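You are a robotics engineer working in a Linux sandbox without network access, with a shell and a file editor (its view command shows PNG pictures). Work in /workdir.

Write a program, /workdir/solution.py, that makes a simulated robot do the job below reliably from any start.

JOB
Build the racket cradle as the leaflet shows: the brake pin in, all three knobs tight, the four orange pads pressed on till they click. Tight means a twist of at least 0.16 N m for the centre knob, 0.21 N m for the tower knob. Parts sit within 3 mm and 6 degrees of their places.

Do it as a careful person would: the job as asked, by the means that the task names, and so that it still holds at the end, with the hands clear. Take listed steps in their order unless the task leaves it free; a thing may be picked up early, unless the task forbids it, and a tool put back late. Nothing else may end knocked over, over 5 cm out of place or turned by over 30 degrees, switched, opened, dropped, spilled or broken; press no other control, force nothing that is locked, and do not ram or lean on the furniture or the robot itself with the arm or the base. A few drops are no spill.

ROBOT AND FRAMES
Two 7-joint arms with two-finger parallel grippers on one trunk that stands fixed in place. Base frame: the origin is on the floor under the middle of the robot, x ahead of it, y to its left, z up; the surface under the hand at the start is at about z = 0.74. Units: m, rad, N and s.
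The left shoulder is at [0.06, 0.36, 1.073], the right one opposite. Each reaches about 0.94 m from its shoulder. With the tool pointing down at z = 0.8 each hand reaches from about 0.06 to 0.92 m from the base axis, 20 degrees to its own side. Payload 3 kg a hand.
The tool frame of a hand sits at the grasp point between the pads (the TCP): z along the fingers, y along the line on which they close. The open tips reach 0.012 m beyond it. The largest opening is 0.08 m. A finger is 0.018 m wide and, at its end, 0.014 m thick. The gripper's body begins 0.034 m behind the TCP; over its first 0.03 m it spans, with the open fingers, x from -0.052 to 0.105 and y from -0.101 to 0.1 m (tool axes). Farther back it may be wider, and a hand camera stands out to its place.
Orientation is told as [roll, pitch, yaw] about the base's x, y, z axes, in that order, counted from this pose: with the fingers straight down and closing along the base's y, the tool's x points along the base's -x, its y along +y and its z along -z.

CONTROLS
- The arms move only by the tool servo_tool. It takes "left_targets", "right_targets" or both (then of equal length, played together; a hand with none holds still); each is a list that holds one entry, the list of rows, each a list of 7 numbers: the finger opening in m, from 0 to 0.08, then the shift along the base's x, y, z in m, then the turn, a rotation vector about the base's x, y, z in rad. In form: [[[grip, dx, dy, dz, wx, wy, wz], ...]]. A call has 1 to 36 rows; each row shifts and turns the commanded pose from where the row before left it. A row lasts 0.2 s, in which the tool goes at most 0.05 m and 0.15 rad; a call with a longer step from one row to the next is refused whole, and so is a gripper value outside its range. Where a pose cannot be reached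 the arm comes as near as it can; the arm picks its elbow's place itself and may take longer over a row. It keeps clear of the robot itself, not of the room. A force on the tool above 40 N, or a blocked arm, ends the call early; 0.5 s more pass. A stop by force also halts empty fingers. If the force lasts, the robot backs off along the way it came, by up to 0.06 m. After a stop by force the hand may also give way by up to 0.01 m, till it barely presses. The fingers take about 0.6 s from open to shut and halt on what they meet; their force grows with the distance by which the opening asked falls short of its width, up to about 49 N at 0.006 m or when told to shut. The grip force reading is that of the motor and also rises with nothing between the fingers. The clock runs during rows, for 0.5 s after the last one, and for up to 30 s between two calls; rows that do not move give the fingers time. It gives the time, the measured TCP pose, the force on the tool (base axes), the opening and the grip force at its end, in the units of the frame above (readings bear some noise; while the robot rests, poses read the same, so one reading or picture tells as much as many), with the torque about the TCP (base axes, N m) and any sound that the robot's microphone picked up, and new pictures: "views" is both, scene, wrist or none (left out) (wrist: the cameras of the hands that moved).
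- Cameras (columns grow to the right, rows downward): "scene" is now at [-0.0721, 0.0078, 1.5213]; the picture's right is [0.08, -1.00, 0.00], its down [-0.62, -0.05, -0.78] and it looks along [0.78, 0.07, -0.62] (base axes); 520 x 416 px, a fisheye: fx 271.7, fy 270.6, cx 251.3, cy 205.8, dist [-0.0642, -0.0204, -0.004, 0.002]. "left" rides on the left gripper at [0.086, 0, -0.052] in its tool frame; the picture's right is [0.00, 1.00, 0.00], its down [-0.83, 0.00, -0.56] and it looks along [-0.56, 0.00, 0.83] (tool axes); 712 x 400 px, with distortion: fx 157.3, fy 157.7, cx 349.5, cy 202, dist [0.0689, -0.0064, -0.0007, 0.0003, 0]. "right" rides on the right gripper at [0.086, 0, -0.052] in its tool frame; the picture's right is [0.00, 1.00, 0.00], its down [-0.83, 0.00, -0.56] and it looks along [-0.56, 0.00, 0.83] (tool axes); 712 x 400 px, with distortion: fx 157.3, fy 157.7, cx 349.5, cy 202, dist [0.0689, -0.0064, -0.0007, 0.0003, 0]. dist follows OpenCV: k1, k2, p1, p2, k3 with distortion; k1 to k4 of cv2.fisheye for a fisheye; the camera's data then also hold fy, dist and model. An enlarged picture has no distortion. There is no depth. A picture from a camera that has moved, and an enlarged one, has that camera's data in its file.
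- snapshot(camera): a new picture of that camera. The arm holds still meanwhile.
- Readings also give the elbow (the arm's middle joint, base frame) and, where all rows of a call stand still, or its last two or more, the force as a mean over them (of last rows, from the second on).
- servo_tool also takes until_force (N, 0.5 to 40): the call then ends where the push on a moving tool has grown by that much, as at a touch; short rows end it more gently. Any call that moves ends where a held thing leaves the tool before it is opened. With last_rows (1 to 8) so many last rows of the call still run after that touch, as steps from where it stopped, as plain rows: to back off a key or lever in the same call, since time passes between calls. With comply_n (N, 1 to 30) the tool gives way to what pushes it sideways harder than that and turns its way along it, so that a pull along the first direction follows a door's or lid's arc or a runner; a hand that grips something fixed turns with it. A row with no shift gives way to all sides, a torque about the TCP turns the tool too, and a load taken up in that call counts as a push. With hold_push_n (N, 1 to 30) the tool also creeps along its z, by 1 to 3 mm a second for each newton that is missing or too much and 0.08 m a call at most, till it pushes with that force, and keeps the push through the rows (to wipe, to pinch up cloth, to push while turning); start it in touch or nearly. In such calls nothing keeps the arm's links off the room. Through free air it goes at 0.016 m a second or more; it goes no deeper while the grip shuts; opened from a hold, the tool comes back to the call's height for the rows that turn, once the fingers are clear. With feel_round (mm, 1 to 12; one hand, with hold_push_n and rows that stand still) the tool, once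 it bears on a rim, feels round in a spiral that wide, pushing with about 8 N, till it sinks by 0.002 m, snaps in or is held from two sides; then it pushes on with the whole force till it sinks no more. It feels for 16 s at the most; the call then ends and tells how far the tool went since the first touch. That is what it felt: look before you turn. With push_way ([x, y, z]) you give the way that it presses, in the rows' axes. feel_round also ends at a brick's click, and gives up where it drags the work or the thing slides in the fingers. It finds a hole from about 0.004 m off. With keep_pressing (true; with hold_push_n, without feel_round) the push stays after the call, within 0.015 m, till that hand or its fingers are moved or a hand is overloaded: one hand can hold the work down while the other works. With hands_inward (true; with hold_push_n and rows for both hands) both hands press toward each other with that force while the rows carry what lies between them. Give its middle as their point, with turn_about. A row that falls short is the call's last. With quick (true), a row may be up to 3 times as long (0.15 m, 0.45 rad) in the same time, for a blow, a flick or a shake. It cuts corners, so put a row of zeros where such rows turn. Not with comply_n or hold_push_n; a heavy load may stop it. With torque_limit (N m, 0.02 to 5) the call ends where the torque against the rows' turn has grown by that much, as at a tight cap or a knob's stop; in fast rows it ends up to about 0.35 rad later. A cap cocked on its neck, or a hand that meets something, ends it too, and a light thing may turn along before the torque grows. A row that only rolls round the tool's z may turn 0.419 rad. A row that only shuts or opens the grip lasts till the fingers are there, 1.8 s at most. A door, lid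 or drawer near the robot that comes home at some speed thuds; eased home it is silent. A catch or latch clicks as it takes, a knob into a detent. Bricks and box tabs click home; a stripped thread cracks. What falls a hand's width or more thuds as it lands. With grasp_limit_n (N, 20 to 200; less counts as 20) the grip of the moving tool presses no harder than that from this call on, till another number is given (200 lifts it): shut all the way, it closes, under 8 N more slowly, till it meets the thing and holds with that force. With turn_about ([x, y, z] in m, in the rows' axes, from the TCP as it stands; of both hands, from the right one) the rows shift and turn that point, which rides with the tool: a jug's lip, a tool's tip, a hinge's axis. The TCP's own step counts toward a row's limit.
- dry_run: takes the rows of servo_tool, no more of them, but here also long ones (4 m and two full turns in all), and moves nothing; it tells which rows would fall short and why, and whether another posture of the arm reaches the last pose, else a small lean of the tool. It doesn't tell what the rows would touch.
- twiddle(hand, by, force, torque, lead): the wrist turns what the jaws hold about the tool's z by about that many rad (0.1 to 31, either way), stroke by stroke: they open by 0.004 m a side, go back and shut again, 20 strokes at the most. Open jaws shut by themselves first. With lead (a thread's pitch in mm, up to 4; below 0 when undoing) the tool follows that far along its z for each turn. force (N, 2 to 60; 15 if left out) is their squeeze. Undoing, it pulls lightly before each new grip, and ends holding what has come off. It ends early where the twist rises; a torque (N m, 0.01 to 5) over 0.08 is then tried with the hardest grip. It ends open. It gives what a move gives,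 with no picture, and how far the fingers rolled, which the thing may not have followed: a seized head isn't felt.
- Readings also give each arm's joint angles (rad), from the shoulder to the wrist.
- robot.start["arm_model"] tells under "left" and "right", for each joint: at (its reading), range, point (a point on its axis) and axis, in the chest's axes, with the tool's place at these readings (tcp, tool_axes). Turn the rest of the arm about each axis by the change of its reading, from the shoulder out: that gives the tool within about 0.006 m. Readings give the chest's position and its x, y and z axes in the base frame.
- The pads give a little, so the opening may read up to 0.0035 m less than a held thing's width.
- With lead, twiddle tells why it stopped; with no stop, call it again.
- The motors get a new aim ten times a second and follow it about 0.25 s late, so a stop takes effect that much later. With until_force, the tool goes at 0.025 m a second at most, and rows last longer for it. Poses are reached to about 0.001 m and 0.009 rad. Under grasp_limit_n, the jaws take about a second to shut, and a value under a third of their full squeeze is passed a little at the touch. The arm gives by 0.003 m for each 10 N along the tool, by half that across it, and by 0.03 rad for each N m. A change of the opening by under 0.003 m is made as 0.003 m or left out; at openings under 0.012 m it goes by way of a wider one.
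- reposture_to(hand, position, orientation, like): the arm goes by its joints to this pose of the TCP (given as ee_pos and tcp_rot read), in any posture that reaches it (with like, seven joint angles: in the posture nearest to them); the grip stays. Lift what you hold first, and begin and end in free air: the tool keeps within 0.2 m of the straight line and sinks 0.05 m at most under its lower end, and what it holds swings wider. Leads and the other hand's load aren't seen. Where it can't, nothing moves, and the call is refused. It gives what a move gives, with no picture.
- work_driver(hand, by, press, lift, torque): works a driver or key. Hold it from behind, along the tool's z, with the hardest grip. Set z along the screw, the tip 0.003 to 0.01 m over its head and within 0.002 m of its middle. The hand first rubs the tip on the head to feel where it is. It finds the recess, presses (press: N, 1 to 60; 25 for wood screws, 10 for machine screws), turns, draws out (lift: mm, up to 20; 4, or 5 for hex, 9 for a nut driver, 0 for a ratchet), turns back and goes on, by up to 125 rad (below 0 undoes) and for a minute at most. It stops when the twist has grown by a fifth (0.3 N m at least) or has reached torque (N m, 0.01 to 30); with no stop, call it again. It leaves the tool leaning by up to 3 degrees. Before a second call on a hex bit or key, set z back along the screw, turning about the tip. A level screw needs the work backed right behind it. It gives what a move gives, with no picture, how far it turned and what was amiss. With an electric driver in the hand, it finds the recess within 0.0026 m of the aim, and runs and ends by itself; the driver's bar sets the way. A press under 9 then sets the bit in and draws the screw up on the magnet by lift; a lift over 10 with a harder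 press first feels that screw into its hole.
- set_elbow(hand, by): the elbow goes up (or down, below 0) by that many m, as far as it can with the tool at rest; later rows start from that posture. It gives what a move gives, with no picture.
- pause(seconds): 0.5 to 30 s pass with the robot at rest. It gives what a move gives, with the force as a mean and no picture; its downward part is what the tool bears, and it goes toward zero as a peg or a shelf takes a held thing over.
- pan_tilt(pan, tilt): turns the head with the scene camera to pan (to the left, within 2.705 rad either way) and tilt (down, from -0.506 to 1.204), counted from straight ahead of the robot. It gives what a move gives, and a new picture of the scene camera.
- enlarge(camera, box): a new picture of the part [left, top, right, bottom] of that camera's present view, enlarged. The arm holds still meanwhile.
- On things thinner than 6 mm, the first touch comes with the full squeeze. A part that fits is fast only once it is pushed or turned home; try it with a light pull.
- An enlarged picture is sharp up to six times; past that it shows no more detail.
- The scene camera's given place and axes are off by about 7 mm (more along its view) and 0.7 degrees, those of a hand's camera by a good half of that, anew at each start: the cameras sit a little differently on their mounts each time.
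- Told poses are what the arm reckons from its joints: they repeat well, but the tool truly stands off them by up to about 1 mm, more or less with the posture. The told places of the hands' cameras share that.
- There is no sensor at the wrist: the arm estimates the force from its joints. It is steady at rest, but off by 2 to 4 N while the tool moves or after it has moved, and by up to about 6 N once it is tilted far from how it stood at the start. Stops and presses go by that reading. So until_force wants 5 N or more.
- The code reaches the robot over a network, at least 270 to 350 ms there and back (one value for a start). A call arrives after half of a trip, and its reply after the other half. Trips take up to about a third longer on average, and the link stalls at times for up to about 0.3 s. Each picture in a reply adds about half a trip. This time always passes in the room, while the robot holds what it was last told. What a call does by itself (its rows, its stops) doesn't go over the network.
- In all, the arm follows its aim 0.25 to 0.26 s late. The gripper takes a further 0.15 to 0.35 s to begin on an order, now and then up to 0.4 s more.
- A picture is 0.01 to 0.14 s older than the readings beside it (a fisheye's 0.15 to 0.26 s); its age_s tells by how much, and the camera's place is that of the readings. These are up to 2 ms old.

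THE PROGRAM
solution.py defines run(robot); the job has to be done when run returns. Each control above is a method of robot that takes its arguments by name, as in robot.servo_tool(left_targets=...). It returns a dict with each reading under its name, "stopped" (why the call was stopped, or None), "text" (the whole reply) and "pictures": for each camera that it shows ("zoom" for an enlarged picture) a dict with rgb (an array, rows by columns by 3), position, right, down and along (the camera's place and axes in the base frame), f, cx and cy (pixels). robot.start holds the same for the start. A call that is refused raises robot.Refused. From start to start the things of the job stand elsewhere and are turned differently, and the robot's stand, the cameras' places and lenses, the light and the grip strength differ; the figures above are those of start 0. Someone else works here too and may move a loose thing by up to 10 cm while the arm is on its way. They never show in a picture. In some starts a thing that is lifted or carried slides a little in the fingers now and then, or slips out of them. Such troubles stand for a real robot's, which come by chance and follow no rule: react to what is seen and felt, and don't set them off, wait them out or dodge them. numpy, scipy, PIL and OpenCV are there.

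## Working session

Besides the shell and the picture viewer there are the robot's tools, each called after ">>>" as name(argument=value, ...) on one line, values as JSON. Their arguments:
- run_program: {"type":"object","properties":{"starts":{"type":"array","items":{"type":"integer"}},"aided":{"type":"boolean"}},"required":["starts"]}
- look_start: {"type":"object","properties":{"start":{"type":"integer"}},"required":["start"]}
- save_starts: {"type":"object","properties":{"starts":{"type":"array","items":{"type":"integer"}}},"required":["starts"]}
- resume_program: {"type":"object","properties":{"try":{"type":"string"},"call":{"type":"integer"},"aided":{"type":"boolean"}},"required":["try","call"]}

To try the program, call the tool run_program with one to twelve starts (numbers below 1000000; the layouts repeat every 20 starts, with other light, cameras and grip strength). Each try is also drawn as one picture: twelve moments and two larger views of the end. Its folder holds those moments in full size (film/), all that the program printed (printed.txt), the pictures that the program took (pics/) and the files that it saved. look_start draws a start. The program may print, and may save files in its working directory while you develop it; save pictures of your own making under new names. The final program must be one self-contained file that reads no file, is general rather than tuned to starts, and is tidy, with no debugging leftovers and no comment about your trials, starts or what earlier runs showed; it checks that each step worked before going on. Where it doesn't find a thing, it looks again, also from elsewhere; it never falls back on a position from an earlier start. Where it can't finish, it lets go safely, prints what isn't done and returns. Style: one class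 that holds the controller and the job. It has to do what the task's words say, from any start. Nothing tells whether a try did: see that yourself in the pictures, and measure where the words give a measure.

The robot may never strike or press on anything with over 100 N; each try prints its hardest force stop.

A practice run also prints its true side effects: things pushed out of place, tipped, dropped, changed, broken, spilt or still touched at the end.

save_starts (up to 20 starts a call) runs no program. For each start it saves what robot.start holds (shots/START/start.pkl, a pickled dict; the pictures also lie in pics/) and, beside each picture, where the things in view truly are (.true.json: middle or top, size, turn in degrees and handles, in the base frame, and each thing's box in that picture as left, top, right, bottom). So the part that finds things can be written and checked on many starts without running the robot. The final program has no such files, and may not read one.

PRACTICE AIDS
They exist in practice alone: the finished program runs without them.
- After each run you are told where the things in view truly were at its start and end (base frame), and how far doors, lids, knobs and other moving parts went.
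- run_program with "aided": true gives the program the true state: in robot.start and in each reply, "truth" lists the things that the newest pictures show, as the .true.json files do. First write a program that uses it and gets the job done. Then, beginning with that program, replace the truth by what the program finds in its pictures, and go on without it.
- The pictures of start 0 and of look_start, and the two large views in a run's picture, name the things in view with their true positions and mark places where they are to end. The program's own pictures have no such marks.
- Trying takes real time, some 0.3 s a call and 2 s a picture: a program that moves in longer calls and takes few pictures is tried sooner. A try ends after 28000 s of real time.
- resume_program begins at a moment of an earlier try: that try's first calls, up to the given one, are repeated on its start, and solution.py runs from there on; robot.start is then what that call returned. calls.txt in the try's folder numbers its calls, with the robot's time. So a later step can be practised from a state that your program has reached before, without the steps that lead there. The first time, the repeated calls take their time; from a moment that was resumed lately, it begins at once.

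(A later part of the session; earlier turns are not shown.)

>>> run_program(starts=[13,213,233,253,217,219,201,203,211,214,216,209], aided=true)

```text
start 13: the program ran to its end; ended at 146 s after 67 calls; force stops 0; side effects: none; picture: runs/045_start13/film.png
truly, at the start (base frame, m): cradle base middle [0.707, 0.061, 0.78], turned -108.0 degrees; thrust ring middle [0.852, -0.205, 0.752], turned 90.0 degrees; turntable bar middle [0.899, 0.112, 0.79], turned -93.0 degrees; brake pin middle [0.706, -0.202, 0.757], turned 25.0 degrees; tower block middle [0.778, -0.228, 0.773], turned -159.0 degrees; shoulder arm middle [0.873, 0.441, 0.776], turned -6.0 degrees; head support middle [0.667, 0.515, 0.775], turned -96.0 degrees; tower block middle [0.775, -0.289, 0.773], turned -168.0 degrees; shoulder arm middle [0.759, 0.452, 0.776], turned -6.0 degrees; head support middle [0.657, 0.411, 0.775], turned -96.0 degrees; centre knob middle [0.852, -0.14, 0.757], turned 90.0 degrees; tower knob middle [0.695, -0.13, 0.757], turned -137.0 degrees; shoulder pad middle [0.603, -0.191, 0.761], turned -6.0 degrees; shoulder pad middle [0.658, -0.195, 0.761], turned -121.0 degrees; tower knob middle [0.705, -0.255, 0.757], turned 90.0 degrees; shoulder pad middle [0.617, -0.257, 0.761], turned 10.0 degrees
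truly, at the end (base frame, m): cradle base middle [0.707, 0.061, 0.78], turned -108.0 degrees; thrust ring middle [0.852, -0.205, 0.752], turned 90.0 degrees; turntable bar middle [0.899, 0.112, 0.79], turned -93.0 degrees; brake pin middle [0.706, -0.202, 0.757], turned 25.0 degrees; tower block middle [0.778, -0.228, 0.773], turned -159.0 degrees; shoulder arm middle [0.873, 0.441, 0.776], turned -6.0 degrees; head support middle [0.667, 0.515, 0.775], turned -96.0 degrees; tower block middle [0.775, -0.289, 0.773], turned -168.0 degrees; shoulder arm middle [0.759, 0.452, 0.776], turned -6.0 degrees; head support middle [0.657, 0.411, 0.775], turned -96.0 degrees; centre knob middle [0.852, -0.14, 0.757], turned 90.0 degrees; tower knob middle [0.695, -0.13, 0.757], turned -137.0 degrees; shoulder pad middle [0.603, -0.191, 0.761], turned -6.0 degrees; shoulder pad middle [0.658, -0.195, 0.761], turned -121.0 degrees; tower knob middle [0.705, -0.255, 0.757], turned 90.0 degrees; shoulder pad middle [0.617, -0.257, 0.761], turned 10.0 degrees
Broke off: dev stop.
Not done: ring, bar, pin, centre knob, block, block, arm, arm, support, support, tower knob, tower knob, pad, pad, pad, pad.
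calls 67 clock 145 cpu 19 MB 191

start 213: the program ran to its end; ended at 146 s after 64 calls; force stops 0; side effects: none; picture: runs/045_start213/film.png
truly, at the start (base frame, m): cradle base middle [0.707, 0.061, 0.78], turned -108.0 degrees; thrust ring middle [0.852, -0.205, 0.752], turned 90.0 degrees; turntable bar middle [0.899, 0.112, 0.79], turned -93.0 degrees; brake pin middle [0.706, -0.202, 0.757], turned 25.0 degrees; tower block middle [0.778, -0.228, 0.773], turned -159.0 degrees; shoulder arm middle [0.873, 0.441, 0.776], turned -6.0 degrees; head support middle [0.667, 0.515, 0.775], turned -96.0 degrees; tower block middle [0.775, -0.289, 0.773], turned -168.0 degrees; shoulder arm middle [0.759, 0.452, 0.776], turned -6.0 degrees; head support middle [0.657, 0.411, 0.775], turned -96.0 degrees; centre knob middle [0.852, -0.14, 0.757], turned 90.0 degrees; tower knob middle [0.695, -0.13, 0.757], turned -137.0 degrees; shoulder pad middle [0.603, -0.191, 0.761], turned -6.0 degrees; shoulder pad middle [0.658, -0.195, 0.761], turned -121.0 degrees; tower knob middle [0.705, -0.255, 0.757], turned 90.0 degrees; shoulder pad middle [0.617, -0.257, 0.761], turned 10.0 degrees
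truly, at the end (base frame, m): cradle base middle [0.707, 0.061, 0.78], turned -108.0 degrees; thrust ring middle [0.852, -0.205, 0.752], turned 90.0 degrees; turntable bar middle [0.899, 0.112, 0.79], turned -93.0 degrees; brake pin middle [0.706, -0.202, 0.757], turned 25.0 degrees; tower block middle [0.778, -0.228, 0.773], turned -159.0 degrees; shoulder arm middle [0.873, 0.441, 0.776], turned -6.0 degrees; head support middle [0.667, 0.515, 0.775], turned -96.0 degrees; tower block middle [0.775, -0.289, 0.773], turned -168.0 degrees; shoulder arm middle [0.759, 0.452, 0.776], turned -6.0 degrees; head support middle [0.657, 0.411, 0.775], turned -96.0 degrees; centre knob middle [0.852, -0.14, 0.757], turned 90.0 degrees; tower knob middle [0.695, -0.13, 0.757], turned -137.0 degrees; shoulder pad middle [0.603, -0.191, 0.761], turned -6.0 degrees; shoulder pad middle [0.658, -0.195, 0.761], turned -121.0 degrees; tower knob middle [0.705, -0.255, 0.757], turned 90.0 degrees; shoulder pad middle [0.617, -0.257, 0.761], turned 10.0 degrees
Broke off: dev stop.
Not done: ring, bar, pin, centre knob, block, block, arm, arm, support, support, tower knob, tower knob, pad, pad, pad, pad.
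calls 64 clock 146 cpu 19 MB 191

start 233: the program ran to its end; ended at 129 s after 61 calls; force stops 0; side effects: none; picture: runs/045_start233/film.png
truly, at the start (base frame, m): cradle base middle [0.707, 0.061, 0.78], turned -108.0 degrees; thrust ring middle [0.852, -0.205, 0.752], turned 90.0 degrees; turntable bar middle [0.899, 0.112, 0.79], turned -93.0 degrees; brake pin middle [0.706, -0.202, 0.757], turned 25.0 degrees; tower block middle [0.778, -0.228, 0.773], turned -159.0 degrees; shoulder arm middle [0.873, 0.441, 0.776], turned -6.0 degrees; head support middle [0.667, 0.516, 0.775], turned -96.0 degrees; tower block middle [0.775, -0.288, 0.773], turned -168.0 degrees; shoulder arm middle [0.758, 0.453, 0.776], turned -6.0 degrees; head support middle [0.657, 0.411, 0.775], turned -96.0 degrees; centre knob middle [0.852, -0.14, 0.757], turned 90.0 degrees; tower knob middle [0.695, -0.13, 0.757], turned -137.0 degrees; shoulder pad middle [0.603, -0.191, 0.761], turned -5.0 degrees; shoulder pad middle [0.658, -0.195, 0.761], turned -121.0 degrees; tower knob middle [0.705, -0.255, 0.757], turned 90.0 degrees; shoulder pad middle [0.617, -0.257, 0.761], turned 10.0 degrees
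truly, at the end (base frame, m): cradle base middle [0.707, 0.061, 0.78], turned -108.0 degrees; thrust ring middle [0.852, -0.205, 0.752], turned 90.0 degrees; turntable bar middle [0.899, 0.112, 0.79], turned -93.0 degrees; brake pin middle [0.706, -0.202, 0.757], turned 25.0 degrees; tower block middle [0.778, -0.228, 0.773], turned -159.0 degrees; shoulder arm middle [0.873, 0.441, 0.776], turned -6.0 degrees; head support middle [0.667, 0.516, 0.775], turned -96.0 degrees; tower block middle [0.775, -0.288, 0.773], turned -168.0 degrees; shoulder arm middle [0.758, 0.453, 0.776], turned -6.0 degrees; head support middle [0.657, 0.411, 0.775], turned -96.0 degrees; centre knob middle [0.852, -0.14, 0.757], turned 90.0 degrees; tower knob middle [0.695, -0.13, 0.757], turned -137.0 degrees; shoulder pad middle [0.603, -0.191, 0.761], turned -5.0 degrees; shoulder pad middle [0.658, -0.195, 0.761], turned -121.0 degrees; tower knob middle [0.705, -0.255, 0.757], turned 90.0 degrees; shoulder pad middle [0.617, -0.257, 0.761], turned 10.0 degrees
Broke off: dev stop.
Not done: ring, bar, pin, centre knob, block, block, arm, arm, support, support, tower knob, tower knob, pad, pad, pad, pad.
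calls 61 clock 129 cpu 19 MB 191

start 253: the program ran to its end; ended at 138 s after 65 calls; force stops 0; side effects: none; picture: runs/045_start253/film.png
truly, at the start (base frame, m): cradle base middle [0.707, 0.061, 0.78], turned -108.0 degrees; thrust ring middle [0.852, -0.205, 0.752], turned 90.0 degrees; turntable bar middle [0.899, 0.112, 0.79], turned -93.0 degrees; brake pin middle [0.706, -0.202, 0.757], turned 25.0 degrees; tower block middle [0.778, -0.228, 0.773], turned -159.0 degrees; shoulder arm middle [0.873, 0.441, 0.776], turned -6.0 degrees; head support middle [0.667, 0.516, 0.775], turned -96.0 degrees; tower block middle [0.775, -0.288, 0.773], turned -168.0 degrees; shoulder arm middle [0.758, 0.453, 0.776], turned -6.0 degrees; head support middle [0.657, 0.411, 0.775], turned -96.0 degrees; centre knob middle [0.852, -0.14, 0.757], turned 90.0 degrees; tower knob middle [0.695, -0.13, 0.757], turned -137.0 degrees; shoulder pad middle [0.603, -0.191, 0.761], turned -5.0 degrees; shoulder pad middle [0.658, -0.195, 0.761], turned -121.0 degrees; tower knob middle [0.705, -0.255, 0.757], turned 90.0 degrees; shoulder pad middle [0.617, -0.257, 0.761], turned 10.0 degrees
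truly, at the end (base frame, m): cradle base middle [0.707, 0.061, 0.78], turned -108.0 degrees; thrust ring middle [0.852, -0.205, 0.752], turned 90.0 degrees; turntable bar middle [0.899, 0.112, 0.79], turned -93.0 degrees; brake pin middle [0.706, -0.202, 0.757], turned 25.0 degrees; tower block middle [0.778, -0.228, 0.773], turned -159.0 degrees; shoulder arm middle [0.873, 0.441, 0.776], turned -6.0 degrees; head support middle [0.667, 0.516, 0.775], turned -96.0 degrees; tower block middle [0.775, -0.288, 0.773], turned -168.0 degrees; shoulder arm middle [0.758, 0.453, 0.776], turned -6.0 degrees; head support middle [0.657, 0.411, 0.775], turned -96.0 degrees; centre knob middle [0.852, -0.14, 0.757], turned 90.0 degrees; tower knob middle [0.695, -0.13, 0.757], turned -137.0 degrees; shoulder pad middle [0.603, -0.191, 0.761], turned -5.0 degrees; shoulder pad middle [0.658, -0.195, 0.761], turned -121.0 degrees; tower knob middle [0.705, -0.255, 0.757], turned 90.0 degrees; shoulder pad middle [0.617, -0.257, 0.761], turned 10.0 degrees
Broke off: dev stop.
Not done: ring, bar, pin, centre knob, block, block, arm, arm, support, support, tower knob, tower knob, pad, pad, pad, pad.
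calls 65 clock 138 cpu 18 MB 192

start 217: the program ran to its end; ended at 99 s after 47 calls; force stops 0; side effects: none; picture: runs/045_start217/film.png
truly, at the start (base frame, m): cradle base middle [0.414, 0.001, 0.78], turned 114.0 degrees; thrust ring middle [0.552, -0.405, 0.752], turned 90.0 degrees; turntable bar middle [0.595, -0.103, 0.79], turned -94.0 degrees; brake pin middle [0.361, -0.405, 0.757], turned 136.0 degrees; tower block middle [0.48, -0.349, 0.773], turned -90.0 degrees; shoulder arm middle [0.537, 0.295, 0.776], turned 7.0 degrees; head support middle [0.343, 0.344, 0.775], turned -81.0 degrees; tower block middle [0.501, -0.508, 0.773], turned -90.0 degrees; shoulder arm middle [0.423, 0.28, 0.776], turned 7.0 degrees; head support middle [0.348, 0.195, 0.775], turned 94.0 degrees; centre knob middle [0.552, -0.34, 0.757], turned 90.0 degrees; tower knob middle [0.482, -0.437, 0.757], turned -67.0 degrees; shoulder pad middle [0.295, -0.286, 0.753], turned 74.0 degrees; shoulder pad middle [0.308, -0.414, 0.761], turned 82.0 degrees; tower knob middle [0.405, -0.455, 0.757], turned 90.0 degrees; shoulder pad middle [0.415, -0.414, 0.761], turned 86.0 degrees
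truly, at the end (base frame, m): cradle base middle [0.414, 0.001, 0.78], turned 114.0 degrees; thrust ring middle [0.552, -0.405, 0.752], turned 90.0 degrees; turntable bar middle [0.595, -0.103, 0.79], turned -94.0 degrees; brake pin middle [0.361, -0.405, 0.757], turned 136.0 degrees; tower block middle [0.48, -0.349, 0.773], turned -90.0 degrees; shoulder arm middle [0.537, 0.295, 0.776], turned 7.0 degrees; head support middle [0.343, 0.344, 0.775], turned -81.0 degrees; tower block middle [0.501, -0.508, 0.773], turned -90.0 degrees; shoulder arm middle [0.423, 0.28, 0.776], turned 7.0 degrees; head support middle [0.348, 0.195, 0.775], turned 94.0 degrees; centre knob middle [0.552, -0.34, 0.757], turned 90.0 degrees; tower knob middle [0.482, -0.437, 0.757], turned -67.0 degrees; shoulder pad middle [0.295, -0.286, 0.753], turned 74.0 degrees; shoulder pad middle [0.308, -0.414, 0.761], turned 82.0 degrees; tower knob middle [0.405, -0.455, 0.757], turned 90.0 degrees; shoulder pad middle [0.415, -0.414, 0.761], turned 86.0 degrees
Broke off: dev stop.
Not done: ring, bar, pin, centre knob, block, block, arm, arm, support, support, tower knob, tower knob, pad, pad, pad, pad.
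calls 47 clock 99 cpu 17 MB 175

start 219: the program ran to its end; ended at 100 s after 52 calls; force stops 0; side effects: none; picture: runs/045_start219/film.png
truly, at the start (base frame, m): cradle base middle [0.551, 0.199, 0.78], turned 95.0 degrees; thrust ring middle [0.652, -0.155, 0.752], turned 90.0 degrees; turntable bar middle [0.717, 0.164, 0.79], turned -82.0 degrees; brake pin middle [0.475, -0.235, 0.757], turned -73.0 degrees; tower block middle [0.581, -0.145, 0.773], turned -30.0 degrees; shoulder arm middle [0.634, 0.543, 0.776], turned 5.0 degrees; head support middle [0.489, 0.616, 0.775], turned 89.0 degrees; tower block middle [0.58, -0.209, 0.773], turned -90.0 degrees; shoulder arm middle [0.515, 0.461, 0.776], turned -170.0 degrees; head support middle [0.427, 0.475, 0.775], turned -85.0 degrees; centre knob middle [0.652, -0.09, 0.757], turned 90.0 degrees; tower knob middle [0.491, -0.134, 0.757], turned -85.0 degrees; shoulder pad middle [0.433, -0.077, 0.761], turned 90.0 degrees; shoulder pad middle [0.408, -0.128, 0.761], turned 60.0 degrees; tower knob middle [0.534, -0.225, 0.757], turned -173.0 degrees; shoulder pad middle [0.517, -0.083, 0.761], turned -22.0 degrees
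truly, at the end (base frame, m): cradle base middle [0.551, 0.199, 0.78], turned 95.0 degrees; thrust ring middle [0.652, -0.155, 0.752], turned 90.0 degrees; turntable bar middle [0.717, 0.164, 0.79], turned -82.0 degrees; brake pin middle [0.475, -0.235, 0.757], turned -73.0 degrees; tower block middle [0.581, -0.145, 0.773], turned -30.0 degrees; shoulder arm middle [0.634, 0.543, 0.776], turned 5.0 degrees; head support middle [0.489, 0.616, 0.775], turned 89.0 degrees; tower block middle [0.58, -0.209, 0.773], turned -90.0 degrees; shoulder arm middle [0.515, 0.461, 0.776], turned -170.0 degrees; head support middle [0.427, 0.475, 0.775], turned -85.0 degrees; centre knob middle [0.652, -0.09, 0.757], turned 90.0 degrees; tower knob middle [0.491, -0.134, 0.757], turned -85.0 degrees; shoulder pad middle [0.433, -0.077, 0.761], turned 90.0 degrees; shoulder pad middle [0.408, -0.128, 0.761], turned 60.0 degrees; tower knob middle [0.534, -0.225, 0.757], turned -173.0 degrees; shoulder pad middle [0.517, -0.083, 0.761], turned -22.0 degrees
Broke off: dev stop.
Not done: ring, bar, pin, centre knob, block, block, arm, arm, support, support, tower knob, tower knob, pad, pad, pad, pad.
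calls 52 clock 100 cpu 17 MB 191

start 201: the program ran to its end; ended at 157 s after 78 calls; force stops 0; side effects: none; picture: runs/045_start201/film.png
truly, at the start (base frame, m): cradle base middle [0.577, 0.127, 0.78], turned 130.0 degrees; thrust ring middle [0.752, -0.205, 0.752], turned 90.0 degrees; turntable bar middle [0.775, 0.134, 0.79], turned -103.0 degrees; brake pin middle [0.537, -0.184, 0.757], turned -10.0 degrees; tower block middle [0.68, -0.149, 0.773], turned -90.0 degrees; shoulder arm middle [0.754, 0.459, 0.776], turned -1.0 degrees; head support middle [0.543, 0.518, 0.775], turned -91.0 degrees; tower block middle [0.596, -0.308, 0.773], turned -159.0 degrees; shoulder arm middle [0.639, 0.462, 0.776], turned -1.0 degrees; head support middle [0.541, 0.413, 0.775], turned -91.0 degrees; centre knob middle [0.691, -0.286, 0.757], turned 3.0 degrees; tower knob middle [0.521, -0.248, 0.757], turned -101.0 degrees; shoulder pad middle [0.528, -0.111, 0.761], turned -97.0 degrees; shoulder pad middle [0.622, -0.201, 0.761], turned -138.0 degrees; tower knob middle [0.759, -0.309, 0.757], turned 178.0 degrees; shoulder pad middle [0.529, -0.302, 0.761], turned 27.0 degrees
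truly, at the end (base frame, m): cradle base middle [0.577, 0.127, 0.78], turned 130.0 degrees; thrust ring middle [0.752, -0.205, 0.752], turned 90.0 degrees; turntable bar middle [0.775, 0.134, 0.79], turned -103.0 degrees; brake pin middle [0.537, -0.184, 0.757], turned -10.0 degrees; tower block middle [0.68, -0.149, 0.773], turned -90.0 degrees; shoulder arm middle [0.754, 0.459, 0.776], turned -1.0 degrees; head support middle [0.543, 0.518, 0.775], turned -91.0 degrees; tower block middle [0.596, -0.308, 0.773], turned -159.0 degrees; shoulder arm middle [0.639, 0.462, 0.776], turned -1.0 degrees; head support middle [0.541, 0.413, 0.775], turned -91.0 degrees; centre knob middle [0.691, -0.286, 0.757], turned 3.0 degrees; tower knob middle [0.521, -0.248, 0.757], turned -101.0 degrees; shoulder pad middle [0.528, -0.111, 0.761], turned -97.0 degrees; shoulder pad middle [0.622, -0.201, 0.761], turned -138.0 degrees; tower knob middle [0.759, -0.309, 0.757], turned 178.0 degrees; shoulder pad middle [0.529, -0.302, 0.761], turned 27.0 degrees
Broke off: dev stop.
Not done: ring, bar, pin, centre knob, block, block, arm, arm, support, support, tower knob, tower knob, pad, pad, pad, pad.
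calls 78 clock 157 cpu 21 MB 189

start 203: the program ran to its end; ended at 99 s after 52 calls; force stops 0; side effects: none; picture: runs/045_start203/film.png
truly, at the start (base frame, m): cradle base middle [0.668, 0.174, 0.78], turned -93.0 degrees; thrust ring middle [0.752, -0.205, 0.752], turned 90.0 degrees; turntable bar middle [0.807, 0.13, 0.79], turned -92.0 degrees; brake pin middle [0.517, -0.222, 0.757], turned 58.0 degrees; tower block middle [0.682, -0.139, 0.773], turned 105.0 degrees; shoulder arm middle [0.738, 0.464, 0.776], turned 6.0 degrees; head support middle [0.487, 0.569, 0.772], turned 115.0 degrees; tower block middle [0.67, -0.305, 0.773], turned 99.0 degrees; shoulder arm middle [0.624, 0.453, 0.776], turned 6.0 degrees; head support middle [0.536, 0.4, 0.775], turned 113.0 degrees; centre knob middle [0.761, -0.136, 0.757], turned -65.0 degrees; tower knob middle [0.605, -0.155, 0.757], turned 90.0 degrees; shoulder pad middle [0.548, -0.118, 0.761], turned -175.0 degrees; shoulder pad middle [0.6, -0.292, 0.761], turned -58.0 degrees; tower knob middle [0.534, -0.282, 0.757], turned -48.0 degrees; shoulder pad middle [0.637, -0.205, 0.761], turned 137.0 degrees
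truly, at the end (base frame, m): cradle base middle [0.668, 0.174, 0.78], turned -93.0 degrees; thrust ring middle [0.752, -0.205, 0.752], turned 90.0 degrees; turntable bar middle [0.807, 0.13, 0.79], turned -92.0 degrees; brake pin middle [0.517, -0.222, 0.757], turned 58.0 degrees; tower block middle [0.682, -0.139, 0.773], turned 105.0 degrees; shoulder arm middle [0.738, 0.464, 0.776], turned 6.0 degrees; head support middle [0.487, 0.569, 0.772], turned 115.0 degrees; tower block middle [0.67, -0.305, 0.773], turned 99.0 degrees; shoulder arm middle [0.624, 0.453, 0.776], turned 6.0 degrees; head support middle [0.536, 0.4, 0.775], turned 113.0 degrees; centre knob middle [0.761, -0.136, 0.757], turned -65.0 degrees; tower knob middle [0.605, -0.155, 0.757], turned 90.0 degrees; shoulder pad middle [0.548, -0.118, 0.761], turned -175.0 degrees; shoulder pad middle [0.6, -0.292, 0.761], turned -58.0 degrees; tower knob middle [0.534, -0.282, 0.757], turned -48.0 degrees; shoulder pad middle [0.637, -0.205, 0.761], turned 137.0 degrees
Broke off: dev stop.
Not done: ring, bar, pin, centre knob, block, block, arm, arm, support, support, tower knob, tower knob, pad, pad, pad, pad.
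calls 52 clock 99 cpu 17 MB 191

start 211: the program ran to its end; ended at 94 s after 52 calls; force stops 0; side effects: none; picture: runs/045_start211/film.png
truly, at the start (base frame, m): cradle base middle [0.597, 0.182, 0.78], turned -44.0 degrees; thrust ring middle [0.752, -0.205, 0.752], turned 90.0 degrees; turntable bar middle [0.81, 0.109, 0.79], turned -80.0 degrees; brake pin middle [0.69, -0.256, 0.757], turned -63.0 degrees; tower block middle [0.68, -0.149, 0.773], turned -90.0 degrees; shoulder arm middle [0.727, 0.478, 0.776], turned 8.0 degrees; head support middle [0.491, 0.611, 0.752], turned -171.0 degrees; tower block middle [0.547, -0.282, 0.773], turned -171.0 degrees; shoulder arm middle [0.613, 0.462, 0.776], turned 8.0 degrees; head support middle [0.524, 0.398, 0.775], turned -82.0 degrees; centre knob middle [0.732, -0.144, 0.757], turned -85.0 degrees; tower knob middle [0.623, -0.14, 0.757], turned -179.0 degrees; shoulder pad middle [0.473, -0.238, 0.753], turned 70.0 degrees; shoulder pad middle [0.58, -0.21, 0.761], turned -29.0 degrees; tower knob middle [0.631, -0.235, 0.757], turned 176.0 degrees; shoulder pad middle [0.609, -0.299, 0.761], turned -159.0 degrees
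truly, at the end (base frame, m): cradle base middle [0.597, 0.182, 0.78], turned -44.0 degrees; thrust ring middle [0.752, -0.205, 0.752], turned 90.0 degrees; turntable bar middle [0.81, 0.109, 0.79], turned -80.0 degrees; brake pin middle [0.69, -0.256, 0.757], turned -63.0 degrees; tower block middle [0.68, -0.149, 0.773], turned -90.0 degrees; shoulder arm middle [0.727, 0.478, 0.776], turned 8.0 degrees; head support middle [0.491, 0.611, 0.752], turned -171.0 degrees; tower block middle [0.547, -0.282, 0.773], turned -171.0 degrees; shoulder arm middle [0.613, 0.462, 0.776], turned 8.0 degrees; head support middle [0.524, 0.398, 0.775], turned -82.0 degrees; centre knob middle [0.732, -0.144, 0.757], turned -85.0 degrees; tower knob middle [0.623, -0.14, 0.757], turned -179.0 degrees; shoulder pad middle [0.473, -0.238, 0.753], turned 70.0 degrees; shoulder pad middle [0.58, -0.21, 0.761], turned -29.0 degrees; tower knob middle [0.631, -0.235, 0.757], turned 176.0 degrees; shoulder pad middle [0.609, -0.299, 0.761], turned -159.0 degrees
Broke off: dev stop.
Not done: ring, bar, pin, centre knob, block, block, arm, arm, support, support, tower knob, tower knob, pad, pad, pad, pad.
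calls 52 clock 94 cpu 15 MB 191

start 214: the program ran to its end; ended at 100 s after 52 calls; force stops 0; side effects: none; picture: runs/045_start214/film.png
truly, at the start (base frame, m): cradle base middle [0.614, 0.221, 0.78], turned -28.0 degrees; thrust ring middle [0.802, -0.155, 0.752], turned 90.0 degrees; turntable bar middle [0.838, 0.155, 0.79], turned -84.0 degrees; brake pin middle [0.784, -0.239, 0.757], turned 75.0 degrees; tower block middle [0.73, -0.099, 0.773], turned -90.0 degrees; shoulder arm middle [0.792, 0.579, 0.776], turned -7.0 degrees; head support middle [0.583, 0.567, 0.775], turned -92.0 degrees; tower block middle [0.73, -0.209, 0.773], turned -90.0 degrees; shoulder arm middle [0.678, 0.511, 0.776], turned -2.0 degrees; head support middle [0.58, 0.481, 0.775], turned -49.0 degrees; centre knob middle [0.802, -0.09, 0.757], turned 90.0 degrees; tower knob middle [0.74, -0.157, 0.757], turned -3.0 degrees; shoulder pad middle [0.606, -0.072, 0.761], turned -118.0 degrees; shoulder pad middle [0.659, -0.254, 0.761], turned 117.0 degrees; tower knob middle [0.655, -0.205, 0.757], turned 90.0 degrees; shoulder pad middle [0.668, -0.128, 0.761], turned 64.0 degrees
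truly, at the end (base frame, m): cradle base middle [0.614, 0.221, 0.78], turned -28.0 degrees; thrust ring middle [0.802, -0.155, 0.752], turned 90.0 degrees; turntable bar middle [0.838, 0.155, 0.79], turned -84.0 degrees; brake pin middle [0.784, -0.239, 0.757], turned 75.0 degrees; tower block middle [0.73, -0.099, 0.773], turned -90.0 degrees; shoulder arm middle [0.792, 0.579, 0.776], turned -7.0 degrees; head support middle [0.583, 0.567, 0.775], turned -92.0 degrees; tower block middle [0.73, -0.209, 0.773], turned -90.0 degrees; shoulder arm middle [0.678, 0.511, 0.776], turned -2.0 degrees; head support middle [0.58, 0.481, 0.775], turned -49.0 degrees; centre knob middle [0.802, -0.09, 0.757], turned 90.0 degrees; tower knob middle [0.74, -0.157, 0.757], turned -3.0 degrees; shoulder pad middle [0.606, -0.072, 0.761], turned -118.0 degrees; shoulder pad middle [0.659, -0.254, 0.761], turned 117.0 degrees; tower knob middle [0.655, -0.205, 0.757], turned 90.0 degrees; shoulder pad middle [0.668, -0.128, 0.761], turned 64.0 degrees
Broke off: dev stop.
Not done: ring, bar, pin, centre knob, block, block, arm, arm, support, support, tower knob, tower knob, pad, pad, pad, pad.
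calls 52 clock 100 cpu 17 MB 192

start 216: the program ran to its end; ended at 102 s after 52 calls; force stops 0; side effects: none; picture: runs/045_start216/film.png
truly, at the start (base frame, m): cradle base middle [0.646, 0.141, 0.78], turned -61.0 degrees; thrust ring middle [0.752, -0.155, 0.752], turned 90.0 degrees; turntable bar middle [0.817, 0.171, 0.79], turned -91.0 degrees; brake pin middle [0.731, -0.211, 0.757], turned -19.0 degrees; tower block middle [0.667, -0.146, 0.773], turned -157.0 degrees; shoulder arm middle [0.736, 0.542, 0.776], turned 2.0 degrees; head support middle [0.523, 0.588, 0.775], turned -88.0 degrees; tower block middle [0.68, -0.209, 0.773], turned -90.0 degrees; shoulder arm middle [0.621, 0.538, 0.776], turned 2.0 degrees; head support middle [0.526, 0.483, 0.775], turned -88.0 degrees; centre knob middle [0.752, -0.09, 0.757], turned 90.0 degrees; tower knob middle [0.63, -0.084, 0.757], turned -130.0 degrees; shoulder pad middle [0.505, -0.036, 0.753], turned 61.0 degrees; shoulder pad middle [0.601, -0.137, 0.761], turned -179.0 degrees; tower knob middle [0.582, -0.219, 0.757], turned 16.0 degrees; shoulder pad middle [0.559, -0.163, 0.761], turned -64.0 degrees
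truly, at the end (base frame, m): cradle base middle [0.646, 0.141, 0.78], turned -61.0 degrees; thrust ring middle [0.752, -0.155, 0.752], turned 90.0 degrees; turntable bar middle [0.817, 0.171, 0.79], turned -91.0 degrees; brake pin middle [0.731, -0.211, 0.757], turned -19.0 degrees; tower block middle [0.667, -0.146, 0.773], turned -157.0 degrees; shoulder arm middle [0.736, 0.542, 0.776], turned 2.0 degrees; head support middle [0.523, 0.588, 0.775], turned -88.0 degrees; tower block middle [0.68, -0.209, 0.773], turned -90.0 degrees; shoulder arm middle [0.621, 0.538, 0.776], turned 2.0 degrees; head support middle [0.526, 0.483, 0.775], turned -88.0 degrees; centre knob middle [0.752, -0.09, 0.757], turned 90.0 degrees; tower knob middle [0.63, -0.084, 0.757], turned -130.0 degrees; shoulder pad middle [0.505, -0.036, 0.753], turned 61.0 degrees; shoulder pad middle [0.601, -0.137, 0.761], turned -179.0 degrees; tower knob middle [0.582, -0.219, 0.757], turned 16.0 degrees; shoulder pad middle [0.559, -0.163, 0.761], turned -64.0 degrees
Broke off: dev stop.
Not done: ring, bar, pin, centre knob, block, block, arm, arm, support, support, tower knob, tower knob, pad, pad, pad, pad.
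calls 52 clock 102 cpu 17 MB 187

start 209: the program ran to its end; ended at 98 s after 52 calls; force stops 0; side effects: none; picture: runs/045_start209/film.png
truly, at the start (base frame, m): cradle base middle [0.518, 0.03, 0.78], turned -91.0 degrees; thrust ring middle [0.702, -0.205, 0.752], turned 90.0 degrees; turntable bar middle [0.728, 0.119, 0.79], turned -80.0 degrees; brake pin middle [0.702, -0.27, 0.776], turned 90.0 degrees; tower block middle [0.638, -0.157, 0.773], turned 59.0 degrees; shoulder arm middle [0.711, 0.449, 0.776], turned 2.0 degrees; head support middle [0.488, 0.554, 0.775], turned -53.0 degrees; tower block middle [0.614, -0.303, 0.773], turned 106.0 degrees; shoulder arm middle [0.596, 0.445, 0.776], turned 2.0 degrees; head support middle [0.5, 0.426, 0.775], turned -48.0 degrees; centre knob middle [0.702, -0.14, 0.757], turned 90.0 degrees; tower knob middle [0.576, -0.156, 0.757], turned -35.0 degrees; shoulder pad middle [0.483, -0.127, 0.761], turned 90.0 degrees; shoulder pad middle [0.483, -0.179, 0.761], turned 90.0 degrees; tower knob middle [0.616, -0.233, 0.757], turned 102.0 degrees; shoulder pad middle [0.534, -0.215, 0.761], turned -89.0 degrees
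truly, at the end (base frame, m): cradle base middle [0.518, 0.03, 0.78], turned -91.0 degrees; thrust ring middle [0.702, -0.205, 0.752], turned 90.0 degrees; turntable bar middle [0.728, 0.119, 0.79], turned -80.0 degrees; brake pin middle [0.702, -0.27, 0.776], turned 90.0 degrees; tower block middle [0.638, -0.157, 0.773], turned 59.0 degrees; shoulder arm middle [0.711, 0.449, 0.776], turned 2.0 degrees; head support middle [0.488, 0.554, 0.775], turned -53.0 degrees; tower block middle [0.614, -0.303, 0.773], turned 106.0 degrees; shoulder arm middle [0.596, 0.445, 0.776], turned 2.0 degrees; head support middle [0.5, 0.426, 0.775], turned -48.0 degrees; centre knob middle [0.702, -0.14, 0.757], turned 90.0 degrees; tower knob middle [0.576, -0.156, 0.757], turned -35.0 degrees; shoulder pad middle [0.483, -0.127, 0.761], turned 90.0 degrees; shoulder pad middle [0.483, -0.179, 0.761], turned 90.0 degrees; tower knob middle [0.616, -0.233, 0.757], turned 102.0 degrees; shoulder pad middle [0.534, -0.215, 0.761], turned -89.0 degrees
Broke off: dev stop.
Not done: ring, bar, pin, centre knob, block, block, arm, arm, support, support, tower knob, tower knob, pad, pad, pad, pad.
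calls 52 clock 98 cpu 16 MB 191
```

```bash
cd /workdir; ls runs | tail -30; grep -c "^ *found" runs/045_*/log.txt; ls src dev | head -120
```

```text
042_start125
042_start126
042_start127
042_start128
042_start129
042_start130
042_start131
042_start132
042_start133
042_start134
042_start135
043_start129
044_start113
044_start129
044_start13
044_start23
044_start35
044_start67
045_start13
045_start201
045_start203
045_start209
045_start211
045_start213
045_start214
045_start216
045_start217
045_start219
045_start233
045_start253
runs/045_start13/log.txt:20
runs/045_start201/log.txt:20
runs/045_start203/log.txt:20
runs/045_start209/log.txt:20
runs/045_start211/log.txt:20
runs/045_start213/log.txt:20
runs/045_start214/log.txt:20
runs/045_start216/log.txt:20
runs/045_start217/log.txt:20
runs/045_start219/log.txt:20
runs/045_start233/log.txt:20
runs/045_start253/log.txt:20
dev:
__pycache__
appendix.py
colours.pkl
dbg.py
drop.py
ds.py
ed.py
exp_head.py
final_v042.py
fixtures.pkl
fr.py
g0.py
kin.py
lg.py
lint.py
m1.py
m2.py
m3.py
m4.py
m5.py
m6.py
m7.py
meas.py
mk.py
mo.py
mounts.pkl
rb.py
sheet.py
show.py
sim.py
st.py
stats.py
stuck.pkl
stuck.py
t1.py
t10.py
t11.py
t12.py
t2.py
t20.py
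t21.py
t22.py
t23.py
t23v.py
t24.py
t25.py
t26.py
t3.py
t30.py
t31.py
t32.py
t33.py
t34.py
t4.py
t40.py
t5.py
t50.py
t51.py
t52.py
t53.py
t6.py
t7.py
t8.py
t9.py
truth.py
vis.py
x1.py
x_arm.py
x_cam.py
x_coax.py
x_spin.py

src:
a_geometry.py
b_models.py
c_edges.py
d_finding.py
e_reach.py
f_job.py
```

```bash
cd /workdir; wc src/*.py
```

```text
   185    965   6839 src/a_geometry.py
   128    823   6759 src/b_models.py
   188   1251   9886 src/c_edges.py
   359   2503  19748 src/d_finding.py
   270   1960  14226 src/e_reach.py
  1246   8129  70880 src/f_job.py
  2376  15631 128338 total
```

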